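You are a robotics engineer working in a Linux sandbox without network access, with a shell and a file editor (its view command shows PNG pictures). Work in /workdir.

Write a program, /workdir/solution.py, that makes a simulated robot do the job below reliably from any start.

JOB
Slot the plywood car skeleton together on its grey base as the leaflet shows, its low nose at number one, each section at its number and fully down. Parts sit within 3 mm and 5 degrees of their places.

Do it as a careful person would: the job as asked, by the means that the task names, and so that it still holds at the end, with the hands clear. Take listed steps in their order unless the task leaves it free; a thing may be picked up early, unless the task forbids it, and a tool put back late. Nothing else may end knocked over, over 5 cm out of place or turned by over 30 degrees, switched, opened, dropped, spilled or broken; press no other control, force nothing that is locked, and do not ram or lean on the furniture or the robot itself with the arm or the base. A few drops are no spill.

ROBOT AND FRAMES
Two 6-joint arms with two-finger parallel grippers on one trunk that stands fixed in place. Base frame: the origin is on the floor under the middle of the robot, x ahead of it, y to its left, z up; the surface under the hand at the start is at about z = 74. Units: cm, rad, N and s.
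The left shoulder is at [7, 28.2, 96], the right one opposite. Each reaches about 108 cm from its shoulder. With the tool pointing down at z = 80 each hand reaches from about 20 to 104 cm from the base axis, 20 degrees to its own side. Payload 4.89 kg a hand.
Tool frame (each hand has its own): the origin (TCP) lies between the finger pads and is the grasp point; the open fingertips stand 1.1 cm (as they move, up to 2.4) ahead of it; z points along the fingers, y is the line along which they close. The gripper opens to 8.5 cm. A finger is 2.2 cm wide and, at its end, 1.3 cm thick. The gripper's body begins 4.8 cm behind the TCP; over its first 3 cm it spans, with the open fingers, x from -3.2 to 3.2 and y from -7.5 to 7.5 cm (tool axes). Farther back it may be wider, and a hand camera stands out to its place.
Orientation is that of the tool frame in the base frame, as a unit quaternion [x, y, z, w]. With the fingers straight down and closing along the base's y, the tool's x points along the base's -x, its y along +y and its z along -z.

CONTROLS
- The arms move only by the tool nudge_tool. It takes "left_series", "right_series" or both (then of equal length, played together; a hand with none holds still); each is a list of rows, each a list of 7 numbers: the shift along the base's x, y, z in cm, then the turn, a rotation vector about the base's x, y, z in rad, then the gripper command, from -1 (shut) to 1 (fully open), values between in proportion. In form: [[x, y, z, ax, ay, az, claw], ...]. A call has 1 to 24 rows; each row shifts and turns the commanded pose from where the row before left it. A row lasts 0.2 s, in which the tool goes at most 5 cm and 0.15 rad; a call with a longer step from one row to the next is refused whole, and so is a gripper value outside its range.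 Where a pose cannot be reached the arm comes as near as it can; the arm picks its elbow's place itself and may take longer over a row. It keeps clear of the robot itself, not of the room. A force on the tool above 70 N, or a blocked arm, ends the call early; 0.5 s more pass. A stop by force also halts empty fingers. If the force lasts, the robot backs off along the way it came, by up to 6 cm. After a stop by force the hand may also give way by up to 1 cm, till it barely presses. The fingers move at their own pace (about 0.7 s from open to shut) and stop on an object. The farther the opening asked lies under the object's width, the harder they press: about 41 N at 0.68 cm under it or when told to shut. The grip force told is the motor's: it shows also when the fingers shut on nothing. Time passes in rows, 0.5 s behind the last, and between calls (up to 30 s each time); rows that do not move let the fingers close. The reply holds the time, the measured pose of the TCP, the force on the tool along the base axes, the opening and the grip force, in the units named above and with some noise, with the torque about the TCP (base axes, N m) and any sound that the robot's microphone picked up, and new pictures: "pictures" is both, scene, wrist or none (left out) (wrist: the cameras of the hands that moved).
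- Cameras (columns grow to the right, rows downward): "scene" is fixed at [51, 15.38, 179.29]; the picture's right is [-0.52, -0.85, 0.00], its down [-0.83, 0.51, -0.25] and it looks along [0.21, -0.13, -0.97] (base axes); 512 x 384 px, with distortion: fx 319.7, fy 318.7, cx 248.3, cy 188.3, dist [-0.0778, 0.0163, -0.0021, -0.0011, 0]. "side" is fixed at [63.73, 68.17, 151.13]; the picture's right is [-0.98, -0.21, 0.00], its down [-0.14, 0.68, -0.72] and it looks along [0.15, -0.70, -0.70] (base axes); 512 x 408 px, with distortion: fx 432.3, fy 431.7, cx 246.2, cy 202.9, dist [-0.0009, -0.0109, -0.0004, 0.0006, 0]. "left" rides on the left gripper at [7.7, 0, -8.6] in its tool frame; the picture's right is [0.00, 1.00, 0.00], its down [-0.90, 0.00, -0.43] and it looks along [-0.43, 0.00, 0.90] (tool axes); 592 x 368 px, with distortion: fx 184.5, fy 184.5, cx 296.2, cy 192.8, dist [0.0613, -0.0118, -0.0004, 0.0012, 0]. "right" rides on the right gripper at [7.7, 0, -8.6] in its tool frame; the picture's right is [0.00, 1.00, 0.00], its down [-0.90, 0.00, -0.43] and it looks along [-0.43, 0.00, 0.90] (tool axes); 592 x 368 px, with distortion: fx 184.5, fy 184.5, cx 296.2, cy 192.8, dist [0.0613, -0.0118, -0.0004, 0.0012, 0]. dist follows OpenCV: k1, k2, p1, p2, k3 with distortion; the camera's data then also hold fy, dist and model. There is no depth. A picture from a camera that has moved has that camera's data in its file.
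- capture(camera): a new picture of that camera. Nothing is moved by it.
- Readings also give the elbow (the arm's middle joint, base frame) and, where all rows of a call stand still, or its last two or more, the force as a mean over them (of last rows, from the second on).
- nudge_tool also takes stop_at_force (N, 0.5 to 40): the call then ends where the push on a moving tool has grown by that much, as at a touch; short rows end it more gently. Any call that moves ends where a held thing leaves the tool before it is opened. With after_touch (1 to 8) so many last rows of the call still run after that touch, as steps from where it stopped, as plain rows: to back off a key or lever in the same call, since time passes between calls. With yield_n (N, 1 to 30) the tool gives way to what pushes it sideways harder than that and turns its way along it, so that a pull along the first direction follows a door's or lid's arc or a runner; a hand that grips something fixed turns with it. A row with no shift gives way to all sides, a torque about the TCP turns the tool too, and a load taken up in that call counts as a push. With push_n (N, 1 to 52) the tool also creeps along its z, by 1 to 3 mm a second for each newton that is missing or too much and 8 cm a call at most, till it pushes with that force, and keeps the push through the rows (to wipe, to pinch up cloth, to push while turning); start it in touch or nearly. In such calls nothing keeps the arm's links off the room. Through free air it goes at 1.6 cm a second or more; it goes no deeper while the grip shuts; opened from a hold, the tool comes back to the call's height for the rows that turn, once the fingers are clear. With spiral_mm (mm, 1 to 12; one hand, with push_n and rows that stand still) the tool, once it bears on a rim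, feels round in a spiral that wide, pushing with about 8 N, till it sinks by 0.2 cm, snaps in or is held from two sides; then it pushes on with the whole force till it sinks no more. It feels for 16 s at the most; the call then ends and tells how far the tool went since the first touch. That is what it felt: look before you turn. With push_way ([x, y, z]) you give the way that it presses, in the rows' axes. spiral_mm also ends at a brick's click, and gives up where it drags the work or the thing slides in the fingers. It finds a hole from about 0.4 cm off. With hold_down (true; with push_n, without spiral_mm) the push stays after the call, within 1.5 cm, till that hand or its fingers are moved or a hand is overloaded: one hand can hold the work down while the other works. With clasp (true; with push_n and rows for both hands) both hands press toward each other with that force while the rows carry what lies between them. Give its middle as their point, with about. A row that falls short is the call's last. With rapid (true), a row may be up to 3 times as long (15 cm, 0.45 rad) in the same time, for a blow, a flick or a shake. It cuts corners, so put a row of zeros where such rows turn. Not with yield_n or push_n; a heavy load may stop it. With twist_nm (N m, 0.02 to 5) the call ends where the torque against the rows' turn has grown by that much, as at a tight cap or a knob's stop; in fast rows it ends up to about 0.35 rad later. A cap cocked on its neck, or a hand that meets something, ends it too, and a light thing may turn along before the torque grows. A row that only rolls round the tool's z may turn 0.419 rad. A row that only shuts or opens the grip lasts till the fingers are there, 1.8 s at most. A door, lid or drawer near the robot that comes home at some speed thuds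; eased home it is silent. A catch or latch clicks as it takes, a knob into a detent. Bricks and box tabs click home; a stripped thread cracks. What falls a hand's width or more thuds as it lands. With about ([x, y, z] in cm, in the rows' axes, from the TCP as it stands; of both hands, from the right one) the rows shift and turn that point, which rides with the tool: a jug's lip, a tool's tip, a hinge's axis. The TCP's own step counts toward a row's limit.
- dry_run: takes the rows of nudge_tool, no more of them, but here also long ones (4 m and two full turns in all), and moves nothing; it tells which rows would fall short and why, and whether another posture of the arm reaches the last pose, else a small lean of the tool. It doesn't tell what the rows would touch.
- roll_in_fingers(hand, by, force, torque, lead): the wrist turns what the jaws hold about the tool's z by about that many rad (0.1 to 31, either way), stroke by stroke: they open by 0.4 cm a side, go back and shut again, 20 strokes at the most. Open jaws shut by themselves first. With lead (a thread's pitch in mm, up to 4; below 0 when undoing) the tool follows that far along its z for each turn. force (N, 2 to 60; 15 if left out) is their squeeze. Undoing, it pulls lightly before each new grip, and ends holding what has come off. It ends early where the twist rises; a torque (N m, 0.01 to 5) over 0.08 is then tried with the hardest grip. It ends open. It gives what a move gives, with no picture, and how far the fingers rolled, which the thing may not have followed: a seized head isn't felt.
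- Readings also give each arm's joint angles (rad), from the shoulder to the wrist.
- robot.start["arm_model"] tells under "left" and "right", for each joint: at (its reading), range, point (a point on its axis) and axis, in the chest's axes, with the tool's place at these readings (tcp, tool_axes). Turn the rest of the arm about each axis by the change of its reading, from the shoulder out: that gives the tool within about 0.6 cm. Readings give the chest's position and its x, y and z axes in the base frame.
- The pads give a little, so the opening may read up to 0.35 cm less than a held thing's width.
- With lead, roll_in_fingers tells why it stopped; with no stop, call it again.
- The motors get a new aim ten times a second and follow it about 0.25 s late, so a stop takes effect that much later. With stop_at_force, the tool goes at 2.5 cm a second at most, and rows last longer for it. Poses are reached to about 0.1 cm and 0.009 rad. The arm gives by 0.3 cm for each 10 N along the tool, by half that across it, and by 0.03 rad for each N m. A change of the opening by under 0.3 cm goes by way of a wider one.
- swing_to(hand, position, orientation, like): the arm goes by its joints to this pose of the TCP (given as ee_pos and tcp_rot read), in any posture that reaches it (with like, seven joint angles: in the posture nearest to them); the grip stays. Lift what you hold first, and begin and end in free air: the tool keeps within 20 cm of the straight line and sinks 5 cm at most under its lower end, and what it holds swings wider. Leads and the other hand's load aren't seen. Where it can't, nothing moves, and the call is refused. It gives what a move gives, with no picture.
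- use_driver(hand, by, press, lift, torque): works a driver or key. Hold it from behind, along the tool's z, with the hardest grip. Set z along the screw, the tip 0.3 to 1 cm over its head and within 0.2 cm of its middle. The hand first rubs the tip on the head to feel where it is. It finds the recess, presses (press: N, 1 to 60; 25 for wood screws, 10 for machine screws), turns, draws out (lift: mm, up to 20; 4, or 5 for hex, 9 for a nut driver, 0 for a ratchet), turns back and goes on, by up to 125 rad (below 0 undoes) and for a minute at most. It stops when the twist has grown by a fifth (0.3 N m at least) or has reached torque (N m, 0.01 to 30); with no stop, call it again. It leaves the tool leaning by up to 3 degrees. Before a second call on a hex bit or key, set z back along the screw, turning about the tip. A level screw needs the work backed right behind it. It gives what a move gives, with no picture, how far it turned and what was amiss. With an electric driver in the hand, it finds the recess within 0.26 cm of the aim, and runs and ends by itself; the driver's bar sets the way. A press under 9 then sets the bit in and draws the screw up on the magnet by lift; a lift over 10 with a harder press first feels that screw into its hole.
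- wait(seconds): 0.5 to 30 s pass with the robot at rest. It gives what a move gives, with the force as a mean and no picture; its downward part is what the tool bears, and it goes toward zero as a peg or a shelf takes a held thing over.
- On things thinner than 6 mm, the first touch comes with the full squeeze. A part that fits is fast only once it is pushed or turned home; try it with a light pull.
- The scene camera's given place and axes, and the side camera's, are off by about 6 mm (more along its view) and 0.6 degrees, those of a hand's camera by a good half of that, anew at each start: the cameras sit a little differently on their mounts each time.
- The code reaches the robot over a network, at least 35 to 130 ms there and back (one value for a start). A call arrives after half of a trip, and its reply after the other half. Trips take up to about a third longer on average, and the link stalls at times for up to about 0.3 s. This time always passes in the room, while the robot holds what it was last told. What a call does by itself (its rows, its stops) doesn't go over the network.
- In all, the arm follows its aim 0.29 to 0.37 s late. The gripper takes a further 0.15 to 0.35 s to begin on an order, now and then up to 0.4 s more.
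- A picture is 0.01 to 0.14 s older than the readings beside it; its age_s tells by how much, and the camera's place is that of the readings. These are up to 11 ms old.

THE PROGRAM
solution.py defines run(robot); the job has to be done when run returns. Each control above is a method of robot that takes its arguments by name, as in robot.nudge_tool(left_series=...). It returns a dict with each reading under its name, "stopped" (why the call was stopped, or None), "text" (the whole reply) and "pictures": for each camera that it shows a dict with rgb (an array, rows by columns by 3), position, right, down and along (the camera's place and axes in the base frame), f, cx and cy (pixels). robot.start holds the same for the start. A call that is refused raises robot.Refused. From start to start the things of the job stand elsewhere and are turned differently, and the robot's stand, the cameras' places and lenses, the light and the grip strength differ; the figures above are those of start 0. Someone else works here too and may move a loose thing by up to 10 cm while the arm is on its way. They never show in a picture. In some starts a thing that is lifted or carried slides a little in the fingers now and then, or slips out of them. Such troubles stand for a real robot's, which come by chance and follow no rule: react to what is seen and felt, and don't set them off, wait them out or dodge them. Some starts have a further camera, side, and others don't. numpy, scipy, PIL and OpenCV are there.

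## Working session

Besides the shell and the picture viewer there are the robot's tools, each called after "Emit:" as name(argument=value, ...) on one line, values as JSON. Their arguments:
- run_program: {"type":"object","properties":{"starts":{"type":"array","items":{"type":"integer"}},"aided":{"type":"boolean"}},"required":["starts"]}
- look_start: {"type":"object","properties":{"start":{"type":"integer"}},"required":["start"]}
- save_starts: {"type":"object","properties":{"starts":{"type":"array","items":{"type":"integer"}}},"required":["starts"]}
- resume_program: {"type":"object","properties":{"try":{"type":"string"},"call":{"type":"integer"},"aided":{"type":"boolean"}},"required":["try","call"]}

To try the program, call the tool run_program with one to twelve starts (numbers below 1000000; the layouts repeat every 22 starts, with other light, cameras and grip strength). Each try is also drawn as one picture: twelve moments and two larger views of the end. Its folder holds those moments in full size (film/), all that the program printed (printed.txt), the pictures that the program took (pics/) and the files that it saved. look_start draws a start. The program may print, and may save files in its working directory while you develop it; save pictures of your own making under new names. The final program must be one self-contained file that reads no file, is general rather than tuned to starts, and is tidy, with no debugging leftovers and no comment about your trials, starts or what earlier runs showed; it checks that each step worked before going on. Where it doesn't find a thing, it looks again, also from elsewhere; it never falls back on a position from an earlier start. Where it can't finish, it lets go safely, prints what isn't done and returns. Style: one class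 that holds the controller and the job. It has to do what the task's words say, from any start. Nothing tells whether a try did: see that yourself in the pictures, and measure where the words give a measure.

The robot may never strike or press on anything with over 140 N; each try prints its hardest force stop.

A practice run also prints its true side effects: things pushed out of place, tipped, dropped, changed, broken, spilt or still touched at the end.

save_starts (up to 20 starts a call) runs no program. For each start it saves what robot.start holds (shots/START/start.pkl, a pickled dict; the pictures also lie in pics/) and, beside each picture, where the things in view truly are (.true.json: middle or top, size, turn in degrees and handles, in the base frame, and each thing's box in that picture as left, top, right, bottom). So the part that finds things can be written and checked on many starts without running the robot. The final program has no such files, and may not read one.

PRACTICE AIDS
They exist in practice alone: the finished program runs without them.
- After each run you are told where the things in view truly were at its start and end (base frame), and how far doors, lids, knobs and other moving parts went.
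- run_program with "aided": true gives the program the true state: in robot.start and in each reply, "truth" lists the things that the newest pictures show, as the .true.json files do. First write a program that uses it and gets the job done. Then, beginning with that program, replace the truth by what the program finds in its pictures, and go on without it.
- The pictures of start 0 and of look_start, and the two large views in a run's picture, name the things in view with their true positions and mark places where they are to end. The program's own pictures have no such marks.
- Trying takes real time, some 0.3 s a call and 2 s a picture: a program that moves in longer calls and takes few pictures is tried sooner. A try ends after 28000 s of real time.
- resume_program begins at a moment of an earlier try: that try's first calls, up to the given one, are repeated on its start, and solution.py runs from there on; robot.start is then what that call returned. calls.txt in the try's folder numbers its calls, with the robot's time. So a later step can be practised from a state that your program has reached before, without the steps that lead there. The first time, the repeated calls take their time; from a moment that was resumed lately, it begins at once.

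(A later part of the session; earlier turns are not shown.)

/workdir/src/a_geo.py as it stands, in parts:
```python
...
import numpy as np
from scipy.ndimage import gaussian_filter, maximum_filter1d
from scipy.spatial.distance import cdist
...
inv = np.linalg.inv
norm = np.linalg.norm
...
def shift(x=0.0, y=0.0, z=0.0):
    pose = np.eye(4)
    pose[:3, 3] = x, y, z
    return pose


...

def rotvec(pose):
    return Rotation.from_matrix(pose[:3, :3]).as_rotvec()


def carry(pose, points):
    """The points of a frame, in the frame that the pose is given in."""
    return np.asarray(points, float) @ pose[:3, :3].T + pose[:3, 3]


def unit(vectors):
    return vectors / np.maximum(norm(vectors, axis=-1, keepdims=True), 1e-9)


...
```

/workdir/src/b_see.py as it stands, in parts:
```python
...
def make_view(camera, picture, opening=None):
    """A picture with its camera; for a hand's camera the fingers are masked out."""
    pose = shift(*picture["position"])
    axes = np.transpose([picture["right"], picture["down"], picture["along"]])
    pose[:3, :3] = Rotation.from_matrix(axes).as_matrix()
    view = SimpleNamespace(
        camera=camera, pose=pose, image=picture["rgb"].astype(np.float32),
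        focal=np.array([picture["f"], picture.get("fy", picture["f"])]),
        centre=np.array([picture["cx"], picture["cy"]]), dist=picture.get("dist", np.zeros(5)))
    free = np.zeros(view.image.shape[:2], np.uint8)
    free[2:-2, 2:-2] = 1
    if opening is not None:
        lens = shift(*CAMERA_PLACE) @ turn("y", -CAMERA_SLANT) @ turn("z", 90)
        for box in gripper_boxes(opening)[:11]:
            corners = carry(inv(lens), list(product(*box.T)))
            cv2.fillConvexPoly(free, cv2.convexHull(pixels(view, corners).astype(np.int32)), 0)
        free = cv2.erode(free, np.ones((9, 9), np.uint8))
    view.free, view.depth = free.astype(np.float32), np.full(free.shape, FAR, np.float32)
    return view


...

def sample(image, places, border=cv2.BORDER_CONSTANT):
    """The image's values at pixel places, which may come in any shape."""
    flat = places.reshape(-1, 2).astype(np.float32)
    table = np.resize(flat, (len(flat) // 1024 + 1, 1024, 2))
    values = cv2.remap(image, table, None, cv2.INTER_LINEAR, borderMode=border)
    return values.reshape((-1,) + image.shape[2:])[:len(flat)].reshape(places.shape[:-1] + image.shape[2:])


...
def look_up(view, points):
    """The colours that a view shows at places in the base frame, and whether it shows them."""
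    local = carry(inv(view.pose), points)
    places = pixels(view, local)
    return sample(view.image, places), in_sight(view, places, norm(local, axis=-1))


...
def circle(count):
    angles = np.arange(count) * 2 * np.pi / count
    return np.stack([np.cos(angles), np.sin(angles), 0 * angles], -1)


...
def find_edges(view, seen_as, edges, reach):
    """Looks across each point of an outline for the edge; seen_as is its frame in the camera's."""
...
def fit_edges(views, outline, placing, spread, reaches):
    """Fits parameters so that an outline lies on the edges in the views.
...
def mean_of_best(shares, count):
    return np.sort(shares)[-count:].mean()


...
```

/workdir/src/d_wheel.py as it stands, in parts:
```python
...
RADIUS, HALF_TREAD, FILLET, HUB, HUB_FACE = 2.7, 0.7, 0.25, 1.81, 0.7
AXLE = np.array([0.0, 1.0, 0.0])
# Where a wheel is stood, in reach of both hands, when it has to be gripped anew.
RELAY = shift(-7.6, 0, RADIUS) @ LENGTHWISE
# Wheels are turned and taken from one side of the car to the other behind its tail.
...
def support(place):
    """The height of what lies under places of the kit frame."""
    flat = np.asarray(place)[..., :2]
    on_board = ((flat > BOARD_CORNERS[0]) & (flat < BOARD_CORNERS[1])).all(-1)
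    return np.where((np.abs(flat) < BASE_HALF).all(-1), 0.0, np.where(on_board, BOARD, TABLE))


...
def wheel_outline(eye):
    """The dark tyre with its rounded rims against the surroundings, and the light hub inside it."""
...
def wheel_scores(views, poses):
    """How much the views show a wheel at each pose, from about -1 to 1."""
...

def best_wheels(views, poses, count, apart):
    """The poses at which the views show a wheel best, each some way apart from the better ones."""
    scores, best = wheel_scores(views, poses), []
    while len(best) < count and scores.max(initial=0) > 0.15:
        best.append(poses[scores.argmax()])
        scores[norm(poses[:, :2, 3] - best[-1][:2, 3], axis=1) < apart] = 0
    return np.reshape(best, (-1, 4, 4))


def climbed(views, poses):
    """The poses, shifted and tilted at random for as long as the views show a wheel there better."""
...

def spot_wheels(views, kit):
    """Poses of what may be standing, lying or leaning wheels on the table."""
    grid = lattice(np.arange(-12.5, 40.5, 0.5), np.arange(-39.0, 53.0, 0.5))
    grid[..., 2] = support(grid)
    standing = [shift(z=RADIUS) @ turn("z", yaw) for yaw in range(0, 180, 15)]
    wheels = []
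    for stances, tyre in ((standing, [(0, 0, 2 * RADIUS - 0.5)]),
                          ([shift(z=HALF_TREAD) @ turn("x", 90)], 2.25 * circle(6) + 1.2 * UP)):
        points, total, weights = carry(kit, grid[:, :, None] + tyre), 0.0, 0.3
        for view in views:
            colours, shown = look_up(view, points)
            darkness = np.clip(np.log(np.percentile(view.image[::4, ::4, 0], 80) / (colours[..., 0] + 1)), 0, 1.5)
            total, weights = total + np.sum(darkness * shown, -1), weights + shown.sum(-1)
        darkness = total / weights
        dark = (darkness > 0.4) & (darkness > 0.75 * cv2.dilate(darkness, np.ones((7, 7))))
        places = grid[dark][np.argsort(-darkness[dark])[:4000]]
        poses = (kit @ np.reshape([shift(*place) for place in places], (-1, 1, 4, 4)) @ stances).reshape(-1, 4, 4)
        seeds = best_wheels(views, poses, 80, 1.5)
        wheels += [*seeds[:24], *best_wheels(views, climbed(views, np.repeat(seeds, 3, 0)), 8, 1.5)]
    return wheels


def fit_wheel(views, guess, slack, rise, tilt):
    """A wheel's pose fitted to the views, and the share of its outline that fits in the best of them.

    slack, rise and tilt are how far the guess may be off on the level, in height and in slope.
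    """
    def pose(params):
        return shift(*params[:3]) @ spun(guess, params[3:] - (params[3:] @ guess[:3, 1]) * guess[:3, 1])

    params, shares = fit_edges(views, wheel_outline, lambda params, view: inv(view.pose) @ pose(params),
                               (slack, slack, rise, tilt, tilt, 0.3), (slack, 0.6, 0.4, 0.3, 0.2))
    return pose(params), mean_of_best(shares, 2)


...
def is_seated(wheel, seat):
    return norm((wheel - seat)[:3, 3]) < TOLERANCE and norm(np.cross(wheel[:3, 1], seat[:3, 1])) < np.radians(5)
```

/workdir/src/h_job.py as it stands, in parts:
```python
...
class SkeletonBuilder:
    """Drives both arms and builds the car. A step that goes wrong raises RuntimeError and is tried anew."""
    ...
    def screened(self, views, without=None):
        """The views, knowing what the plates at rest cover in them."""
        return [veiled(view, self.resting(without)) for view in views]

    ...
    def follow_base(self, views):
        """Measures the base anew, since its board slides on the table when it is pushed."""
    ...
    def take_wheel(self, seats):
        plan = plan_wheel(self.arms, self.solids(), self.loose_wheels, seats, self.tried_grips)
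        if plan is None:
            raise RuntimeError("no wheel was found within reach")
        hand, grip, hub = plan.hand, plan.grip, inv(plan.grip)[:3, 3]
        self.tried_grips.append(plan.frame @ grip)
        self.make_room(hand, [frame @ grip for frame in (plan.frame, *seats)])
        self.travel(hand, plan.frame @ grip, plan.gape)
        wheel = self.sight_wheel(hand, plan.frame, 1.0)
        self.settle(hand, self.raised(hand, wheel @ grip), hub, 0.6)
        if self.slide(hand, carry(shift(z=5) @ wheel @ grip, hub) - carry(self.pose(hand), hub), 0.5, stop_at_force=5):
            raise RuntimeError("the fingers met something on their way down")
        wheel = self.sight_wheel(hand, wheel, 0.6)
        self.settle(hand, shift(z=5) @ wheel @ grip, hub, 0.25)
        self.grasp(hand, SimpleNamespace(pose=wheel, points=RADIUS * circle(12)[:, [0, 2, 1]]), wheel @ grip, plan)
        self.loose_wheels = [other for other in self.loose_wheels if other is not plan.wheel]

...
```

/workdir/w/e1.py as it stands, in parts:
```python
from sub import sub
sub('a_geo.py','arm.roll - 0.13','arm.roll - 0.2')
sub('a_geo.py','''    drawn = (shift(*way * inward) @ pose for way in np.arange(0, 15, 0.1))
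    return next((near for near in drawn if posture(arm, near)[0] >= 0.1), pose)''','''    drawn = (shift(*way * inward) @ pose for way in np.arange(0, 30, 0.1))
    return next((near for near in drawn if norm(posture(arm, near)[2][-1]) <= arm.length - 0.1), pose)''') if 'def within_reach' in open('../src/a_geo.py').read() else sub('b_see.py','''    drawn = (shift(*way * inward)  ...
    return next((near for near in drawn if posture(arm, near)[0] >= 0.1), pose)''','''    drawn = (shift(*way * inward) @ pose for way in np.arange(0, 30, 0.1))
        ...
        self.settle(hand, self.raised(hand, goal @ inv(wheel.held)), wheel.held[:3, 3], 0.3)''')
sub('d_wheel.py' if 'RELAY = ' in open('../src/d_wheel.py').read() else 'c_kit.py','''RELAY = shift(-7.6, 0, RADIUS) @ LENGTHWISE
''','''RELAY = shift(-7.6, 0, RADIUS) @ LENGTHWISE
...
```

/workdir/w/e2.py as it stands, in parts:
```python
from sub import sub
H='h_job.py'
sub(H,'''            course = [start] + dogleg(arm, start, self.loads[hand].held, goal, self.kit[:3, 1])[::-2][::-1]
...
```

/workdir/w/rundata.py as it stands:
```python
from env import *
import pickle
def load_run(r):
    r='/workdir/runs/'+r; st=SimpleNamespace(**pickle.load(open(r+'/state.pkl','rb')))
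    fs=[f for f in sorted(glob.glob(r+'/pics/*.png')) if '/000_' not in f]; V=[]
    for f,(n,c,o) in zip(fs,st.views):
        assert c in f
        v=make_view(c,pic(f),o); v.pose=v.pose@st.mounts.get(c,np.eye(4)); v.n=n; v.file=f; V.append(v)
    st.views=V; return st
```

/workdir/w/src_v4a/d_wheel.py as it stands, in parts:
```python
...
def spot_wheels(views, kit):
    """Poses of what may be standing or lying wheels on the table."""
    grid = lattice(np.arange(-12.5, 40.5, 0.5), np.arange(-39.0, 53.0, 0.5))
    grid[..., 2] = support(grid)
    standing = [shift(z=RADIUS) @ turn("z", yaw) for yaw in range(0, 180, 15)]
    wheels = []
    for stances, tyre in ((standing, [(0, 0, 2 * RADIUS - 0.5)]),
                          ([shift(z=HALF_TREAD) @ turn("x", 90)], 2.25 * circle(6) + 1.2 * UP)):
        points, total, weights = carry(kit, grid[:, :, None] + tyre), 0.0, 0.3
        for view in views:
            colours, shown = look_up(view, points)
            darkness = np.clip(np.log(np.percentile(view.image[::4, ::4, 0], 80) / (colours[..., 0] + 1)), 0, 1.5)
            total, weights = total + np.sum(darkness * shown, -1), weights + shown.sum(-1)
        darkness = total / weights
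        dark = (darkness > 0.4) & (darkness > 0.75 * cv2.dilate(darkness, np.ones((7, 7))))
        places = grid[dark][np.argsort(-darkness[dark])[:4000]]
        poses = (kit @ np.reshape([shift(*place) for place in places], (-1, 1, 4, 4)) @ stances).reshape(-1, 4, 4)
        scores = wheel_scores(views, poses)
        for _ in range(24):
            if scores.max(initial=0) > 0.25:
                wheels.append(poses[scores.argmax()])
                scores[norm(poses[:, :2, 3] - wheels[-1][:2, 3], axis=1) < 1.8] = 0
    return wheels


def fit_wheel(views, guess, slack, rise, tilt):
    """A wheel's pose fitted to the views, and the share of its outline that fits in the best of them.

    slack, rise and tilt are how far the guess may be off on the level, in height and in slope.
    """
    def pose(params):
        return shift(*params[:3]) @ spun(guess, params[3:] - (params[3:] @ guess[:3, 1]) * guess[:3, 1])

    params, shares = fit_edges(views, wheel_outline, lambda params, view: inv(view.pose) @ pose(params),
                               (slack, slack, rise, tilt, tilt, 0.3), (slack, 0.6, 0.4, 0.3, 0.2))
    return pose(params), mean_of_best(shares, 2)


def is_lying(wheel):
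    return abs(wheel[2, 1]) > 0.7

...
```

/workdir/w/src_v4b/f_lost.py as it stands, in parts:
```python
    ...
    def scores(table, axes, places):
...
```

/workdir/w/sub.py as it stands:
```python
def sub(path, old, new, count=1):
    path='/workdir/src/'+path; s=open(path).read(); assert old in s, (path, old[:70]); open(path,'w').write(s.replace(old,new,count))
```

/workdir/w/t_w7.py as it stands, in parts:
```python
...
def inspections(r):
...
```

View /workdir/w/a.png

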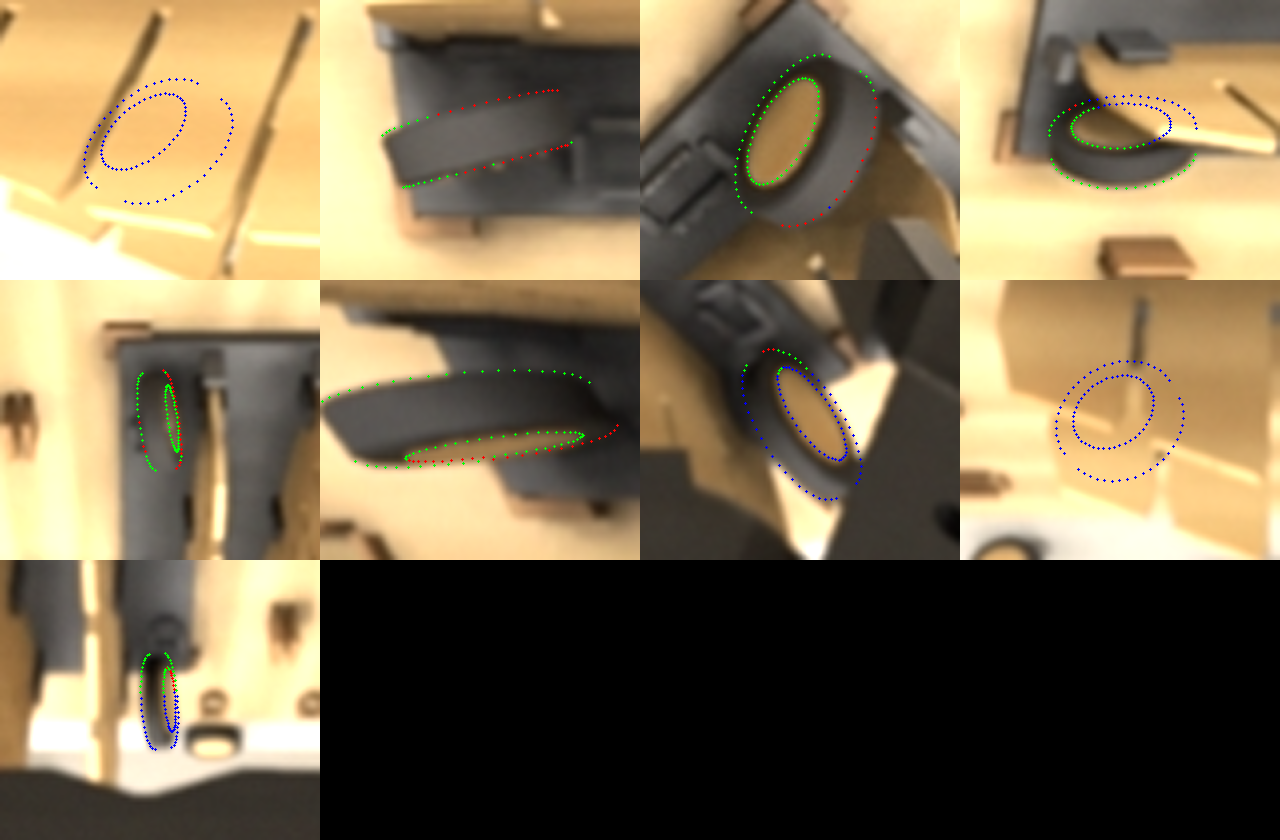

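```bash
cd /workdir/w; cat > t_w9.py <<'E'
from t_w7 import *
from scipy.ndimage import find_objects
def pixel_rays(view):
    places = np.indices(view.free.shape, float)[::-1].reshape(2, -1).T
    flat = cv2.undistortPoints(((places - view.centre) / view.focal)[:, None], np.eye(3), np.array(view.dist, float))
    return (unit(np.c_[flat[:, 0], np.ones(len(flat))]) @ view.pose[:3, :3].T).reshape(*view.free.shape, 3)
def spot_hubs(view, kit, levels=(15,30,50)):
    rays, poses = pixel_rays(view), []
    for level in levels:
        labels = cv2.connectedComponents((view.image[..., 0] - view.image[..., 2] > level).astype(np.uint8),connectivity=4)[1]
        for label, box in enumerate(find_objects(labels), 1):
            patch = rays[box][labels[box] == label]
            if not 25 < len(patch) < 4000: continue
            spreads, axes = np.linalg.eigh(np.cov(patch.T))
            ray, facing = unit(patch.mean(0)), np.sqrt(spreads[1] / spreads[2])
            hub = view.pose[:3, 3] + ray * HUB / (2 * np.sqrt(spreads[2]))
            if -5 < hub[2] - kit[2, 3] < 9 and facing>.15:
                for side in (1, -1):
                    axle = side * np.sqrt(1 - facing ** 2) * axes[:, 1] - facing * ray
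                    pose = shift(*hub - HUB_FACE * axle)
                    pose[:3, :3] = Rotation.from_matrix(np.c_[axes[:, 2], axle, np.cross(axes[:, 2], axle)]).as_matrix()
                    poses.append(pose)
    fits=[fit_wheel([view], pose, 1.0, 1.0, 0.3) for pose in poses]
    return [p for p,s in fits if s>.6], len(poses)
def distinct(fits,seats):
    out=[]
    for p,s in sorted(fits,key=lambda f:-f[1]):
        if s>.65 and all(norm((p-o)[:3,3])>1.2 for o,_ in out): out.append((p,s))
    return out
def cases(runs):
    for r in runs:
        try: b,I=inspections(r)
        except Exception as e: print(r,e); continue
        for s in b.sections: s.pose=b.kit@s.home; s.resting=True
        for p in b.profiles: p.pose=b.kit@p.seats[0]; p.resting=True
        last=None
        for k,V in enumerate(I):
            if len(V)<6: continue
            b.follow_base(V); yield f'{r}/{k}',b,b.screened(V)
if __name__=='__main__':
  for name,b,V in cases(sys.argv[1:]):
    t=time.time(); A=distinct([fit_wheel(V,g,1.0,.5,.08) for g in spot_wheels(V,b.kit)],0); t1=time.time()
    H=[spot_hubs(v,b.kit) for v in V]; G=[g for h,_ in H for g in h]
    B=distinct([fit_wheel(V,g,1.0,.5,.08) for g in G],0); t2=time.time()
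    f=lambda L,M:[(round(float(s),2),carry(inv(b.kit),p[:3,3]).round(1).tolist()) for p,s in L if not any(norm((p-q)[:3,3])<.6 and z>s-.08 for q,z in M)]
    print(name,len(V),f'{t1-t:.0f}s {t2-t1:.0f}s n{sum(n for _,n in H)}/{len(G)}',sum(s>.75 for _,s in A),sum(s>.75 for _,s in B),'old only',f(A,B),'hub only',f(B,A),flush=True)
E
timeout 560 python3 t_w9.py 027_start19 027_start13 > o1.txt & timeout 560 python3 t_w9.py 027_start10 027_start11 027_start12 026_start9 > o2.txt; wait; cat o1.txt o2.txt | cut -c1-220
```

```text
027_start19/0 9 5s 6s n160/56 4 4 old only [] hub only []
027_start19/1 9 5s 6s n148/56 4 4 old only [] hub only []
027_start19/2 9 4s 6s n142/57 4 4 old only [] hub only []
027_start19/3 9 5s 6s n164/56 4 4 old only [] hub only []
027_start19/4 9 5s 6s n158/55 4 4 old only [] hub only [(0.69, [25.2, 7.8, -2.3])]
027_start19/5 9 5s 5s n138/53 4 4 old only [] hub only []
027_start19/6 13 6s 8s n240/60 2 4 old only [] hub only [(0.92, [7.3, 10.4, 2.7]), (0.89, [6.8, -15.1, 2.7]), (0.67, [5.6, -15.5, 2.5])]
027_start19/7 13 6s 7s n222/53 2 4 old only [] hub only [(0.88, [7.3, 10.4, 2.7]), (0.86, [6.6, -14.6, 2.7])]
027_start19/8 9 4s 5s n164/56 3 3 old only [] hub only [(0.71, [7.3, 10.4, 2.8])]
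027_start13/0 9 5s 5s n198/50 4 4 old only [] hub only []
027_start13/1 9 5s 6s n208/48 4 4 old only [] hub only []
027_start13/2 9 5s 6s n180/50 4 4 old only [] hub only []
027_start13/3 9 6s 7s n204/43 4 4 old only [] hub only []
027_start13/4 9 6s 6s n206/47 4 5 old only [] hub only [(0.85, [-12.9, -1.4, -2.5])]
027_start13/5 9 5s 6s n206/45 4 4 old only [] hub only [(0.67, [-11.8, -1.3, -2.4])]
027_start13/6 9 5s 6s n200/41 4 4 old only [] hub only [(0.67, [8.9, -29.1, 0.3])]
027_start13/7 9 8s 7s n202/50 4 4 old only [] hub only []
027_start13/8 9 6s 8s n216/65 4 4 old only [] hub only [(0.74, [6.7, 27.3, -1.4])]
027_start13/9 13 8s 11s n286/53 2 4 old only [] hub only [(0.86, [7.3, 10.4, 2.8]), (0.83, [7.2, -15.1, 2.8]), (0.72, [39.4, -20.6, 4.5]), (0.7, [-15.7, -3.7, 6.9])]
027_start13/10 13 7s 8s n236/51 2 5 old only [(0.7, [38.3, -12.6, 0.9])] hub only [(0.94, [7.3, 10.4, 2.8]), (0.8, [7.2, -15.1, 2.8]), (0.76, [44.9, 0.1, -3.1])]
027_start13/11 13 8s 9s n262/48 2 4 old only [(0.68, [5.5, -11.9, 2.4])] hub only [(0.92, [7.2, -14.4, 2.7]), (0.86, [7.3, 10.4, 2.8])]
027_start13/12 13 7s 8s n230/41 2 4 old only [] hub only [(0.86, [7.3, 10.4, 2.7]), (0.85, [7.2, -15.3, 2.7]), (0.66, [-14.0, -2.4, 5.5])]
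027_start13/13 9 5s 5s n186/42 2 4 old only [(0.74, [39.0, -2.4, 1.5]), (0.66, [5.4, -12.0, 1.9])] hub only [(0.89, [7.2, -15.3, 2.7]), (0.8, [7.4, 10.5, 2.9])]
027_start10/0 9 5s 7s n222/76 4 4 old only [(0.68, [31.3, -4.8, 0.7])] hub only [(0.75, [20.6, 51.6, 6.8])]
027_start10/1 9 6s 6s n196/73 4 4 old only [] hub only []
027_start10/2 9 5s 7s n200/69 4 6 old only [] hub only [(1.0, [-13.1, 2.0, -3.9]), (0.81, [31.8, 0.7, 1.3])]
027_start10/3 9 5s 7s n228/73 4 5 old only [] hub only [(0.8, [24.2, -3.8, 6.6])]
027_start10/4 9 5s 7s n230/68 3 5 old only [] hub only [(0.95, [49.9, -23.3, 6.3]), (0.78, [7.3, 10.4, 2.8])]
027_start10/5 9 5s 5s n194/47 2 3 old only [] hub only [(0.75, [7.4, -10.4, 2.8]), (0.75, [-13.1, -1.6, -3.8]), (0.71, [7.3, 10.5, 2.8]), (0.68, [-13.2, 3.0, -3.7])]
027_start10/7 9 5s 4s n158/28 2 4 old only [] hub only [(0.77, [7.4, -10.4, 2.7]), (0.76, [7.3, 10.4, 2.8])]
027_start11/0 9 6s 6s n178/51 4 4 old only [] hub only []
027_start11/1 9 6s 5s n178/57 4 4 old only [] hub only []
027_start11/2 9 6s 5s n172/52 3 4 old only [] hub only [(0.8, [7.4, 10.4, 2.8])]
027_start11/3 9 6s 5s n166/39 3 2 old only [(0.76, [8.1, -7.3, 2.9])] hub only [(0.75, [7.4, -10.5, 2.8]), (0.74, [7.4, 10.5, 2.9])]
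027_start11/4 9 6s 5s n172/42 2 3 old only [] hub only [(0.79, [7.4, -10.5, 2.8]), (0.73, [7.4, 10.5, 2.8])]
027_start12/0 9 5s 5s n146/50 4 4 old only [] hub only []
027_start12/1 9 5s 6s n174/54 4 4 old only [] hub only [(0.66, [36.6, -3.3, 3.7])]
027_start12/2 13 7s 12s n214/54 4 4 old only [] hub only []
027_start12/3 9 5s 6s n162/48 3 3 old only [] hub only [(0.71, [7.3, -10.4, 2.8])]
027_start12/4 9 9s 7s n158/49 2 2 old only [] hub only [(0.71, [7.3, -10.4, 2.8]), (0.7, [7.3, 10.4, 2.7])]
027_start12/5 9 5s 5s n142/35 3 3 old only [] hub only [(0.74, [7.3, -10.5, 2.8])]
026_start9/0 9 5s 5s n160/40 2 4 old only [] hub only [(0.99, [-24.3, -31.6, 1.5]), (0.99, [-7.3, -46.1, 0.7])]
026_start9/1 9 4s 5s n174/55 3 4 old only [] hub only [(0.98, [-7.3, -46.1, 0.7])]
026_start9/2 9 4s 6s n172/51 2 4 old only [] hub only [(0.96, [-9.9, -36.9, 0.1]), (0.82, [25.6, -11.4, 3.8])]
026_start9/3 9 4s 6s n160/50 1 3 old only [(0.68, [25.6, -15.4, 1.0])] hub only [(0.99, [-9.9, -36.9, 0.1]), (0.96, [-20.3, -8.0, 2.7]), (0.68, [33.6, -0.3, -4.5])]
026_start9/4 9 4s 6s n152/52 1 3 old only [] hub only [(0.99, [-2.6, -12.0, 0.3]), (0.97, [-9.9, -36.9, 0.1])]
026_start9/5 9 4s 4s n156/43 1 3 old only [] hub only [(0.97, [-9.9, -36.9, 0.1]), (0.92, [-20.4, -7.9, 2.7])]
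026_start9/6 13 4s 7s n180/45 1 3 old only [] hub only [(0.9, [-16.4, -2.5, 2.8]), (0.76, [-6.6, -19.7, 2.7])]
026_start9/7 13 5s 6s n176/36 4 3 old only [(0.92, [7.2, 10.5, 2.7]), (0.75, [27.9, -14.0, 1.2]), (0.67, [29.9, -13.7, 0.3])] hub only [(1.0, [-17.4, 2.1, 0.7])]
```

```bash
cd /workdir/w; cat > t_w10.py <<'E'
from t_w9 import *
def survey(r):
    st=load_run(r); b=SkeletonBuilder.__new__(SkeletonBuilder)
    b.kit=st.kit;b.profiles=st.plates[:2];b.sections=st.plates[2:]
    V=[v for v in st.views if v.camera!='scene'][:16]
    for p in st.plates: p.resting=False
    b.follow_base(V)
    for p in st.plates: p.pose=b.kit@p.home; p.resting=True
    return b,b.screened(V)
def metrics(V,p):
    F=[find_edges(v,fr,wheel_outline(inv(fr)[:3,3]),.2) for v in V for fr in [inv(v.pose)@p]]
    sh=fit_edges(V,wheel_outline,lambda pa,v:inv(v.pose)@p,(1e-3,),(.2,))[1]; vis=np.array([f.shown.mean() for f in F])
    return mean_of_best(sh,2),mean_of_best(sh,3),(sh*vis).sum()/vis.sum()
def ground(kit,p):
    q=inv(kit)@p; return q[2,3]-RADIUS*np.sqrt(1-min(q[2,1]**2,1))-HALF_TREAD*abs(q[2,1])-support(q[:3,3])
if __name__=='__main__':
  out=[]
  for r in sys.argv[2:]:
    for name,b,V in ([(r,*survey(r))] if sys.argv[1]=='s' else cases([r])):
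        H=[spot_hubs(v,b.kit)[0] for v in V]
        F=[[fit_wheel(V,g,1.0,.5,.08) for g in h] for h in H]
        line=name
        for p,s in distinct(sum(F,[]),0):
            n=sum(any(norm((p-q)[:3,3])<.5 and z>s-.1 for q,z in f) for f in F)
            m=metrics(V,p); line+=f' | {n}v {m[0]:.2f} {m[1]:.2f} {m[2]:.2f} g{ground(b.kit,p):.1f}'+(f' {carry(inv(b.kit),p[:3,3]).round().astype(int).tolist()}' if m[2]<.7 else '')
        print(line,flush=True)
E
timeout 570 python3 t_w10.py s $(cd ../runs; ls -d 025_*) > o1.txt & timeout 570 python3 t_w10.py s $(cd ../runs; ls -d 027_* 026_start{1,3,4,5,17} ) > o2.txt; wait; cat o1.txt o2.txt | sed 's/_start/_/' | cut -c1-250
```

```text
025_49 | 5v 0.99 0.99 0.91 g0.1 | 4v 0.97 0.95 0.86 g0.1 | 6v 0.96 0.96 0.88 g0.0 | 1v 0.89 0.84 0.78 g-0.1 | 1v 0.69 0.47 0.23 g-1.6 [31, -33, -1]
025_50 | 6v 1.00 1.00 0.96 g-0.0 | 7v 0.99 0.99 0.94 g0.0 | 4v 1.00 1.00 0.84 g-0.0 | 4v 0.96 0.96 0.87 g-0.0 | 1v 0.88 0.64 0.34 g-0.6 [17, -26, 1] | 1v 0.88 0.86 0.42 g-4.5 [17, 12, -3] | 1v 0.77 0.61 0.31 g0.6 [15, -24, 2]
025_51 | 5v 1.00 0.99 0.88 g0.0 | 4v 1.00 1.00 0.96 g0.0 | 3v 0.92 0.88 0.82 g-0.0 | 5v 0.79 0.78 0.63 g0.0 [7, -36, 1]
025_52 | 6v 1.00 1.00 0.95 g0.0 | 3v 1.00 1.00 0.99 g-0.1 | 3v 0.91 0.86 0.79 g0.0
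025_53 | 5v 1.00 0.99 0.90 g0.0 | 6v 1.00 1.00 0.91 g0.0 | 3v 0.99 0.99 0.99 g0.0 | 4v 0.97 0.94 0.84 g0.0 | 1v 0.93 0.70 0.30 g-0.8 [8, -25, 1]
025_54 | 7v 1.00 1.00 0.94 g0.0 | 3v 1.00 1.00 0.91 g0.1 | 3v 0.99 0.94 0.89 g0.1 | 1v 0.69 0.47 0.22 g-2.5 [29, -26, -2]
025_55 | 2v 0.99 0.96 0.86 g0.1 | 8v 0.98 0.97 0.88 g0.1 | 5v 0.91 0.90 0.77 g0.1 | 1v 0.81 0.59 0.34 g-0.7 [24, -25, 1]
025_56 | 5v 1.00 0.99 0.95 g0.1 | 4v 1.00 1.00 0.94 g0.0 | 1v 0.99 0.78 0.46 g-0.5 [23, -30, 1] | 6v 0.99 0.98 0.91 g0.0 | 6v 0.98 0.97 0.84 g0.0 | 1v 0.85 0.73 0.44 g-4.1 [54, -34, -4] | 1v 0.82 0.65 0.34 g-0.8 [21, -37, 0] | 1v 0.77 0.55 0.28 g-1.6
025_57 | 6v 1.00 1.00 0.99 g0.1 | 3v 1.00 0.93 0.77 g0.1 | 6v 0.99 0.98 0.90 g0.0 | 6v 0.95 0.93 0.88 g0.1 | 1v 0.77 0.57 0.30 g0.7 [19, -34, 1] | 1v 0.71 0.55 0.31 g0.3 [7, -28, 2] | 2v 0.69 0.54 0.28 g-0.7 [13, -38, 0]
025_58 | 5v 0.99 0.98 0.91 g0.1 | 1v 0.99 0.99 0.97 g0.1 | 9v 0.97 0.95 0.83 g0.0 | 2v 0.74 0.60 0.34 g0.3 [-3, -33, 1] | 1v 0.72 0.56 0.30 g-1.2 [-1, -36, 0]
025_59 | 6v 1.00 1.00 0.99 g0.0 | 6v 0.98 0.98 0.96 g0.0 | 4v 0.96 0.95 0.79 g0.0 | 2v 0.96 0.93 0.90 g0.0
025_60 | 3v 1.00 0.99 0.86 g-0.1 | 8v 0.98 0.96 0.88 g-0.0 | 7v 0.99 0.98 0.90 g0.0 | 5v 0.98 0.97 0.85 g-0.0 | 1v 0.76 0.69 0.37 g0.8 [4, -22, 2] | 1v 0.68 0.58 0.31 g-0.8 [5, -23, 0]
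026_1 | 7v 1.00 1.00 0.96 g0.0 | 5v 1.00 1.00 0.96 g0.1 | 5v 0.99 0.99 0.92 g0.0 | 6v 0.97 0.95 0.91 g0.1 | 1v 0.80 0.68 0.37 g-0.9 [19, -38, 0] | 1v 0.77 0.57 0.31 g0.8 [21, -27, 2] | 1v 0.73 0.53 0.26 g-1.1 [20, -39, 0] | 1v 0.65 0.52 0.25 g6.3 [33
026_17 | 5v 1.00 1.00 0.99 g0.0 | 5v 1.00 1.00 0.90 g0.0 | 5v 1.00 1.00 0.97 g0.0 | 5v 1.00 1.00 0.97 g0.0 | 1v 0.98 0.71 0.40 g-0.7 [25, -36, 0] | 1v 0.95 0.70 0.38 g0.6 [22, -33, 1] | 1v 0.82 0.62 0.31 g-1.4 [20, -39, -1] | 1v 0.80 0.58 0.31 g-2.1 
026_3 | 9v 1.00 1.00 0.94 g0.0 | 4v 1.00 1.00 0.96 g0.0 | 3v 0.98 0.94 0.89 g0.0
026_4 | 1v 1.00 0.72 0.31 g3.8 [-17, -12, 5] | 1v 1.00 0.72 0.22 g-0.8 [-15, 21, 0] | 7v 1.00 1.00 0.94 g0.1 | 5v 1.00 0.99 0.91 g0.1 | 4v 1.00 1.00 0.91 g0.0 | 1v 0.99 0.69 0.18 g-2.6 [-14, 13, -2] | 1v 0.96 0.68 0.25 g3.4 [-17, -8, 4] | 2v 0.95 0.9
026_5 | 5v 1.00 1.00 0.97 g0.0 | 2v 0.99 0.99 0.90 g0.1 | 5v 0.99 0.98 0.95 g0.0 | 1v 0.91 0.63 0.33 g-0.7 [27, -30, 0] | 3v 0.88 0.85 0.81 g-0.1 | 1v 0.75 0.69 0.34 g-0.9 [13, -38, 0] | 1v 0.68 0.57 0.34 g1.0 [20, -26, 3] | 1v 0.66 0.51 0.31 g-0.6 [
027_0 | 6v 1.00 1.00 0.95 g-0.0 | 6v 1.00 1.00 0.98 g-0.0 | 4v 1.00 1.00 0.96 g-0.0 | 4v 0.96 0.95 0.90 g0.0 | 1v 0.92 0.71 0.34 g0.8 [17, -34, 1] | 1v 0.86 0.63 0.32 g-1.1 [22, -38, 0] | 1v 0.72 0.52 0.27 g-1.7 [23, -40, -1] | 2v 0.66 0.53 0.29 g-0.
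027_10 | 6v 1.00 1.00 0.92 g0.1 | 2v 1.00 1.00 0.89 g0.0 | 1v 0.99 0.76 0.27 g-0.8 [-15, -18, 0] | 2v 0.99 0.94 0.92 g0.0 | 1v 0.73 0.55 0.21 g-1.9 [16, -18, 0] | 2v 0.71 0.56 0.26 g-0.9 [14, -17, 1]
027_11 | 8v 1.00 1.00 0.95 g0.0 | 2v 1.00 1.00 0.95 g0.1 | 6v 1.00 1.00 0.94 g0.0 | 1v 0.92 0.66 0.35 g-0.2 [25, -26, 0] | 1v 0.85 0.69 0.42 g0.9 [20, -23, 2] | 1v 0.68 0.55 0.25 g1.5 [-5, -19, 3]
027_12 | 6v 1.00 1.00 0.98 g0.0 | 5v 1.00 1.00 0.94 g0.1 | 6v 0.99 0.99 0.94 g0.0 | 8v 0.97 0.96 0.81 g0.0 | 1v 0.76 0.68 0.40 g5.2 [31, -2, 5] | 1v 0.81 0.69 0.40 g-0.1 [-13, -26, 1] | 1v 0.75 0.55 0.27 g-1.5 [1, -38, -1] | 1v 0.73 0.59 0.31 g-1.1 [
027_13 | 5v 1.00 1.00 0.91 g-0.0 | 7v 0.99 0.99 0.86 g0.0 | 3v 0.99 0.93 0.75 g0.0 | 6v 0.98 0.97 0.91 g0.0 | 1v 0.73 0.60 0.34 g-1.6 [22, -35, -1] | 1v 0.70 0.53 0.26 g-0.9 [14, -38, 0] | 1v 0.63 0.54 0.46 g2.5 [34, -2, 3] | 1v 0.65 0.52 0.28 g0.5 [
027_14 | 10v 1.00 1.00 0.85 g0.0 | 1v 1.00 1.00 0.94 g0.0 | 4v 0.99 0.99 0.93 g0.1 | 3v 0.93 0.93 0.89 g0.0 | 2v 0.82 0.62 0.29 g-1.6 [0, -37, -1] | 1v 0.73 0.57 0.29 g-0.6 [-2, -35, 0] | 1v 0.72 0.55 0.19 g1.1 [-14, -3, 2] | 1v 0.68 0.57 0.34 g-5.3 
027_19 | 6v 1.00 1.00 0.97 g0.1 | 3v 0.97 0.94 0.89 g0.0 | 7v 0.99 0.98 0.93 g0.1 | 3v 0.94 0.93 0.87 g0.0 | 1v 0.67 0.55 0.35 g-0.4 [30, -29, 0] | 1v 0.68 0.54 0.25 g-1.1 [11, -37, 0]
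027_2 | 5v 1.00 0.99 0.95 g0.0 | 9v 1.00 1.00 0.93 g-0.0 | 3v 1.00 1.00 0.94 g0.0 | 1v 0.95 0.73 0.33 g-0.6 [-3, -37, 0] | 1v 0.94 0.70 0.31 g-0.8 [16, -37, 0] | 1v 0.88 0.85 0.81 g0.0 | 1v 0.76 0.58 0.27 g0.8 [-5, -35, 2] | 1v 0.73 0.53 0.29 g-1.2 [
027_6 | 5v 1.00 1.00 0.97 g0.0 | 4v 1.00 1.00 0.86 g0.0 | 6v 0.99 0.98 0.88 g0.0 | 6v 0.98 0.98 0.91 g0.0 | 1v 0.82 0.62 0.32 g0.6 [15, -24, 2] | 2v 0.70 0.62 0.40 g-0.7 [17, -26, 1]
027_7 | 5v 1.00 0.99 0.95 g0.0 | 4v 1.00 1.00 0.98 g0.0 | 5v 0.99 0.98 0.92 g0.1 | 2v 0.95 0.93 0.80 g0.0 | 1v 0.82 0.61 0.28 g-1.4 [-3, -37, -1] | 1v 0.65 0.51 0.27 g-1.1 [-4, -37, 0]
027_8 | 7v 1.00 1.00 0.96 g0.0 | 3v 1.00 1.00 0.99 g0.1 | 3v 0.94 0.87 0.80 g0.0 | 1v 0.74 0.67 0.40 g-1.0 [14, 11, 0] | 2v 0.73 0.60 0.33 g0.0 [7, -28, 2] | 1v 0.70 0.54 0.27 g-0.8 [9, -29, 1] | 1v 0.68 0.56 0.37 g0.9 [-12, -27, 2]
027_9 | 7v 1.00 0.99 0.89 g0.1 | 3v 0.98 0.95 0.95 g-0.1 | 4v 0.97 0.96 0.87 g0.0 | 3v 0.92 0.91 0.83 g0.0 | 1v 0.81 0.67 0.31 g-0.9 [8, -25, 1] | 1v 0.67 0.50 0.26 g-1.0 [11, -39, 0] | 1v 0.67 0.51 0.24 g-3.0 [8, -31, -1]
```

```bash
cd /workdir/w; cat > e3.py <<'E'
from sub import sub
import re
s=open('../src/d_wheel.py').read(); a=s.index('def best_wheels'); b=s.index('def spot_wheels')
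s=s[:a]+s[b:]
s=s.replace('''        seeds = best_wheels(views, poses, 80, 1.5)
        wheels += [*seeds[:24], *best_wheels(views, climbed(views, np.repeat(seeds, 3, 0)), 8, 1.5)]
    return wheels
''','''        scores = wheel_scores(views, poses)
        for _ in range(24):
            if scores.max(initial=0) > 0.15:
                wheels.append(poses[scores.argmax()])
                scores[norm(poses[:, :2, 3] - wheels[-1][:2, 3], axis=1) < 1.5] = 0
    return wheels


def spot_hubs(view, kit):
    """Poses of what may be wheels in any stance, from the ovals of wood that their hubs make in a view."""
    rays, guesses = pixel_rays(view), []
    for warmth in (15, 30, 50):
        labels = label(view.image[..., 0] - view.image[..., 2] > warmth)[0]
        for patch in (rays[box][labels[box] == index] for index, box in enumerate(find_objects(labels), 1)):
            if 25 < len(patch) < 4000:
                spreads, axes = np.linalg.eigh(np.cov(patch.T))
                ray, facing = unit(patch.mean(0)), np.sqrt(abs(spreads[1] / spreads[2]))
                hub = view.pose[:3, 3] + ray * HUB / (2 * np.sqrt(spreads[2]))
                for side in (1, -1) if -5 < hub[2] - kit[2, 3] < 9 and facing > 0.15 else ():
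                    axle = unit(side * np.sqrt(1 - facing ** 2) * axes[:, 1] - facing * ray)
                    guesses.append(frame_at(hub - HUB_FACE * axle, axes[:, 2], axle, np.cross(axes[:, 2], axle)))
    return [pose for pose, share in (fit_wheel([view], guess, 1.0, 1.0, 0.3) for guess in guesses) if share > 0.6]
''')
s=s.replace('"""Poses of what may be standing, lying or leaning wheels on the table."""','"""Poses of what may be standing or lying wheels on the table, from their dark tyres."""')
s=s.replace('''    return pose(params), mean_of_best(shares, 2)
''','''    shown = np.array([look_up(view, carry(pose(params), WHEEL_RIM))[1].mean() for view in views])
    return pose(params), shares @ shown / max(shown.sum(), 0.1)
''').replace('and the share of its outline that fits in the best of them.','and the share of its outline that fits where they show it.')
s=s.replace('''AXLE = np.array([0.0, 1.0, 0.0])
''','''AXLE = np.array([0.0, 1.0, 0.0])
WHEEL_RIM = RADIUS * circle(12)[:, [0, 2, 1]]
''')
open('../src/d_wheel.py','w').write(s)
sub('h_job.py','points=RADIUS * circle(12)[:, [0, 2, 1]])','points=WHEEL_RIM)')
sub('a_geo.py','import gaussian_filter, maximum_filter1d','import find_objects, gaussian_filter, label, maximum_filter1d')
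sub('a_geo.py','''def rotvec(pose):''','''def frame_at(origin, *axes):
    pose = shift(*origin)
    pose[:3, :3] = Rotation.from_matrix(np.transpose(axes)).as_matrix()
    return pose


def rotvec(pose):''')
sub('b_see.py','''    pose = shift(*picture["position"])
    axes = np.transpose([picture["right"], picture["down"], picture["along"]])
    pose[:3, :3] = Rotation.from_matrix(axes).as_matrix()
''','''    pose = frame_at(picture["position"], picture["right"], picture["down"], picture["along"])
''')
sub('b_see.py','''def sample(image''','''def pixel_rays(view):
    """For each pixel, the direction in which it looks, in base axes."""
    places = (np.dstack(np.indices(view.free.shape)[::-1]) - view.centre) / view.focal
    flat = cv2.undistortPoints(places.reshape(-1, 1, 2), np.eye(3), np.array(view.dist, float))
    return unit(np.dstack([flat.reshape(places.shape), np.ones(view.free.shape)])) @ view.pose[:3, :3].T


def sample(image''')
E
python3 e3.py; grep -n "WHEEL_RIM =" ../src/*; grep -n "^AXLE" ../src/*
cat > t_w11.py <<'E'
from t_w7 import *
def cases(runs):
    for r in runs:
        b,I=inspections(r)
        for s in b.sections: s.pose=b.kit@s.home; s.resting=True
        for p in b.profiles: p.pose=b.kit@p.seats[0]; p.resting=True
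        for k,V in enumerate(I):
            if len(V)<6: continue
            b.follow_base(V); yield f'{r}/{k}',b,b.screened(V)
for name,b,V in cases(sys.argv[1:]):
    line=name.replace('_start','_')+' seats'
    S=[]
    for q in b.pockets:
        p,s=fit_wheel(V,b.kit@q.seat,.6,.3,.02); line+=f' {s:.2f}'+'x '[bool(is_seated(p,b.kit@q.seat))]; S.append(b.kit@q.seat)
    out=[]
    for p,s in sorted([fit_wheel(V,g,1,.5,.08) for g in spot_wheels(V,b.kit)+[g for v in V for g in spot_hubs(v,b.kit)]],key=lambda f:-f[1]):
        if s>.4 and all(norm((p-o)[:3,3])>2.5 for o in out) and all(norm((p-o)[:3,3])>.5 for o in S): out.append(p); line+=f' | {s:.2f}'+(f'{carry(inv(b.kit),p[:3,3]).round().astype(int).tolist()}' if s<.8 else '')
    print(line,flush=True)
E
timeout 570 python3 t_w11.py 027_start{19,11,12,6} 025_start{49,50,51,52,53} > o1.txt & timeout 570 python3 t_w11.py 027_start{13,10,7} 026_start{3,5} > o2.txt; wait; cat o1.txt o2.txt | cut -c1-170
```

```text
../src/d_wheel.py:7:WHEEL_RIM = RADIUS * circle(12)[:, [0, 2, 1]]
../src/d_wheel.py:6:AXLE = np.array([0.0, 1.0, 0.0])
027_19/0 seats 0.23x 0.23x 0.14x 0.17x | 0.97 | 0.91 | 0.88 | 0.85
027_19/1 seats 0.31x 0.25x 0.14x 0.12x | 0.96 | 0.90 | 0.90 | 0.84
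027_19/2 seats 0.09x 0.20x 0.16x 0.15x | 0.96 | 0.91 | 0.89 | 0.83
027_19/3 seats 0.09x 0.21x 0.15x 0.16x | 0.97 | 0.93 | 0.90 | 0.85
027_19/4 seats 0.26x 0.27x 0.11x 0.23x | 0.94 | 0.91 | 0.89 | 0.82
027_19/5 seats 0.24x 0.26x 0.16x 0.23x | 0.95 | 0.93 | 0.88 | 0.82
027_19/6 seats 0.58  0.25x 0.23x 0.14x | 0.97 | 0.95 | 0.58[7, -15, 3]
027_19/7 seats 0.63  0.26x 0.21x 0.25x | 0.97 | 0.93 | 0.56[7, -15, 3]
027_19/8 seats 0.54  0.23x 0.12x 0.14x | 0.96 | 0.96 | 0.91
027_11/0 seats 0.26x 0.31x 0.24x 0.26x | 0.94 | 0.93 | 0.90 | 0.89
027_11/1 seats 0.29x 0.30x 0.18x 0.22x | 0.93 | 0.93 | 0.89 | 0.86
027_11/2 seats 0.69  0.29x 0.17x 0.20x | 0.98 | 0.94 | 0.83
027_11/3 seats 0.67  0.60  0.26x 0.15x | 0.97 | 0.92 | 0.43[8, -7, 3]
027_11/4 seats 0.63  0.64  0.83  0.29x | 0.99
027_12/0 seats 0.28x 0.26x 0.20x 0.19x | 0.97 | 0.96 | 0.93 | 0.75[10, -15, 2]
027_12/1 seats 0.27x 0.21x 0.14x 0.27x | 0.96 | 0.95 | 0.91 | 0.77[10, -15, 2] | 0.41[37, -3, 4]
027_12/2 seats 0.35x 0.26x 0.26x 0.26x | 0.94 | 0.94 | 0.73[7, 6, 3] | 0.71[10, -15, 2]
027_12/3 seats 0.67  0.52  0.33x 0.22x | 0.96 | 0.94
027_12/4 seats 0.67  0.52  0.16x 0.23x | 0.93 | 0.81
027_12/5 seats 0.64  0.51  0.79  0.23x | 0.86 | 0.42[51, 12, 9]
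027_6/0 seats 0.28x 0.31x 0.16x 0.20x | 0.97 | 0.90 | 0.88 | 0.85 | 0.53[54, -22, -2]
027_6/1 seats 0.28x 0.26  0.25x 0.24x | 0.94 | 0.90 | 0.88 | 0.84
027_6/2 seats 0.30x 0.58  0.26x 0.28x | 0.93 | 0.90 | 0.89 | 0.53[44, -29, 7] | 0.42[35, -3, 5]
027_6/3 seats 0.65  0.57  0.23x 0.74  | 0.95 | 0.41[0, -11, 3]
025_49/0 seats 0.23x 0.30x 0.28x 0.15x | 0.95 | 0.89 | 0.84 | 0.73[-8, -36, 1] | 0.43[40, -26, 6]
025_49/1 seats 0.57  0.52  0.85  0.89  | 0.67[-11, -8, 2] | 0.43[-7, 11, 2] | 0.41[-6, -11, 2]
025_50/0 seats 0.27x 0.22x 0.30x 0.23x | 0.98 | 0.84 | 0.77[16, -25, 2] | 0.75[-8, -24, 2]
025_50/1 seats 0.61  0.59  0.90  0.87  | 0.47[-6, 11, 2] | 0.46[-6, -11, 2]
025_51/0 seats 0.31x 0.27x 0.16x 0.20x | 0.99 | 0.92 | 0.87 | 0.82
025_51/1 seats 0.63  0.55  0.88  0.87  | 0.44[-6, 11, 2] | 0.42[-7, -11, 2] | 0.40[8, 11, 3]
025_52/0 seats 0.27x 0.24x 0.26x 0.24x | 0.97 | 0.96 | 0.94 | 0.89
025_52/1 seats 0.61  0.55  0.89  0.88  | 0.49[-6, 10, 2] | 0.44[-6, -11, 2]
025_53/0 seats 0.31x 0.30x 0.26x 0.27x | 0.96 | 0.94 | 0.93 | 0.85 | 0.41[-11, 10, 2] | 0.40[0, -11, 3]
025_53/1 seats 0.66  0.61  0.90  0.84  | 0.78[44, -28, 1] | 0.77[-11, 8, 2] | 0.73[-9, -44, -5] | 0.47[-7, 11, 2] | 0.44[-7, -11, 3]
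027_13/0 seats 0.25x 0.23x 0.12  0.17  | 0.94 | 0.89 | 0.85 | 0.82
027_13/1 seats 0.31x 0.26x 0.20x 0.17x | 0.99 | 0.91 | 0.86 | 0.86
027_13/2 seats 0.29x 0.24x 0.22x 0.18x | 0.97 | 0.90 | 0.88 | 0.84
027_13/3 seats 0.09x 0.20x 0.14x 0.19x | 0.98 | 0.87 | 0.83 | 0.79[13, -35, 1]
027_13/4 seats 0.10  0.25x 0.21x 0.19x | 0.98 | 0.86 | 0.85 | 0.81 | 0.60[-13, -1, -3]
027_13/5 seats 0.29x 0.30x 0.25x 0.13  | 0.92 | 0.86 | 0.86 | 0.83
027_13/6 seats 0.24x 0.32x 0.20x 0.15  | 0.98 | 0.86 | 0.83 | 0.82 | 0.52[0, -2, 7]
027_13/7 seats 0.35x 0.30x 0.25x 0.23x | 0.97 | 0.93 | 0.93 | 0.88 | 0.85 | 0.49[-1, -10, 2]
027_13/8 seats 0.29x 0.24x 0.19x 0.14x | 0.99 | 0.93 | 0.91 | 0.85 | 0.53[-15, 12, 8]
027_13/9 seats 0.62  0.32x 0.24x 0.18x | 0.93 | 0.83 | 0.75[-16, -4, 7] | 0.61[7, -15, 3]
027_13/10 seats 0.63  0.33x 0.24x 0.16x | 0.98 | 0.76[-8, 0, 3] | 0.64[7, -15, 3]
027_13/11 seats 0.63  0.29x 0.24x 0.17x | 0.99 | 0.83 | 0.64[7, -14, 3] | 0.54[-13, 0, 0]
027_13/12 seats 0.69  0.25x 0.23x 0.19x | 0.99 | 0.73[-8, 0, 3] | 0.63[7, -15, 3] | 0.56[-14, -3, 5]
027_13/13 seats 0.64  0.23x 0.80  0.14x | 0.99 | 0.66[7, -15, 3] | 0.47[5, -12, 2] | 0.41[-6, 11, 2]
027_10/0 seats 0.25x 0.22x 0.19  0.27x | 0.89 | 0.89 | 0.88 | 0.88 | 0.58[21, 52, 7] | 0.47[54, -26, 4] | 0.41[31, -5, 1]
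027_10/1 seats 0.24x 0.22x 0.17x 0.26x | 0.95 | 0.91 | 0.89 | 0.89 | 0.46[56, -22, 3] | 0.43[0, -8, 3]
027_10/2 seats 0.23x 0.28x 0.32x 0.23x | 0.93 | 0.93 | 0.91 | 0.89 | 0.65[-13, 2, -4] | 0.53[32, 1, 1] | 0.44[55, -23, 4] | 0.42[0, -9, 3]
027_10/3 seats 0.22x 0.31x 0.19  0.26x | 0.92 | 0.91 | 0.90 | 0.88 | 0.44[55, -24, 4] | 0.43[0, -7, 3] | 0.42[0, -11, 3]
027_10/4 seats 0.62  0.31x 0.25x 0.27x | 0.90 | 0.88 | 0.88 | 0.75[50, -23, 6] | 0.42[56, -21, 3]
027_10/5 seats 0.58  0.51  0.18x 0.26x | 0.93 | 0.89 | 0.51[-13, -2, -4]
027_10/7 seats 0.61  0.58  0.79  0.75  | 0.47[56, -23, 3]
027_7/0 seats 0.30x 0.29x 0.22x 0.22x | 0.99 | 0.93 | 0.91 | 0.89
027_7/1 seats 0.30x 0.32x 0.26x 0.24x | 0.98 | 0.96 | 0.93 | 0.90 | 0.58[55, -26, 4]
027_7/2 seats 0.28x 0.23x 0.16x 0.27x | 0.96 | 0.94 | 0.91 | 0.84 | 0.40[33, -24, -1]
027_7/3 seats 0.31x 0.27x 0.18x 0.20x | 0.99 | 0.95 | 0.90 | 0.89 | 0.43[0, -2, 7] | 0.42[48, 0, 0]
027_7/4 seats 0.66  0.55  0.28x 0.16x | 0.97 | 0.80 | 0.51[55, -27, 4]
027_7/5 seats 0.69  0.58  0.82  0.18x | 0.80[-4, -14, 3] | 0.42[61, -20, 0]
027_7/6 seats 0.65  0.62  0.74  0.16x | 0.81
027_7/7 seats 0.71  0.58  0.79  0.12x | 0.81 | 0.41[0, 16, 3]
027_7/8 seats 0.67  0.57  0.77  0.14x | 0.81
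027_7/9 seats 0.68  0.60  0.77  0.11x | 0.76[-4, -14, 3] | 0.44[8, 11, 3] | 0.41[0, -10, 3]
026_3/0 seats 0.26x 0.27x 0.28x 0.18x | 0.95 | 0.92 | 0.88 | 0.86 | 0.72[52, 79, -2]
026_3/2 seats 0.67  0.24  0.22x 0.23x | 0.94 | 0.88 | 0.85
026_3/4 seats 0.63  0.30x 0.23x 0.23x | 0.94 | 0.89 | 0.87
026_3/5 seats 0.63  0.50  0.26x 0.23x | 0.88 | 0.73[-6, -4, 3]
026_3/6 seats 0.61  0.55  0.80  0.25x | 0.99 | 0.59[46, 73, 0]
026_5/0 seats 0.28x 0.27x 0.24x 0.23x | 0.95 | 0.92 | 0.90 | 0.88
026_5/1 seats 0.26x 0.28  0.31x 0.26x | 1.00 | 0.96 | 0.95 | 0.93
026_5/2 seats 0.66  0.28x 0.15x 0.28x | 0.99 | 0.96 | 0.94 | 0.48[51, 52, -4]
026_5/3 seats 0.64  0.57  0.22x 0.24x | 1.00 | 0.95 | 0.43[0, -10, 3]
026_5/4 seats 0.60  0.55  0.79  0.26x | 0.95 | 0.41[-6, 11, 2]
```

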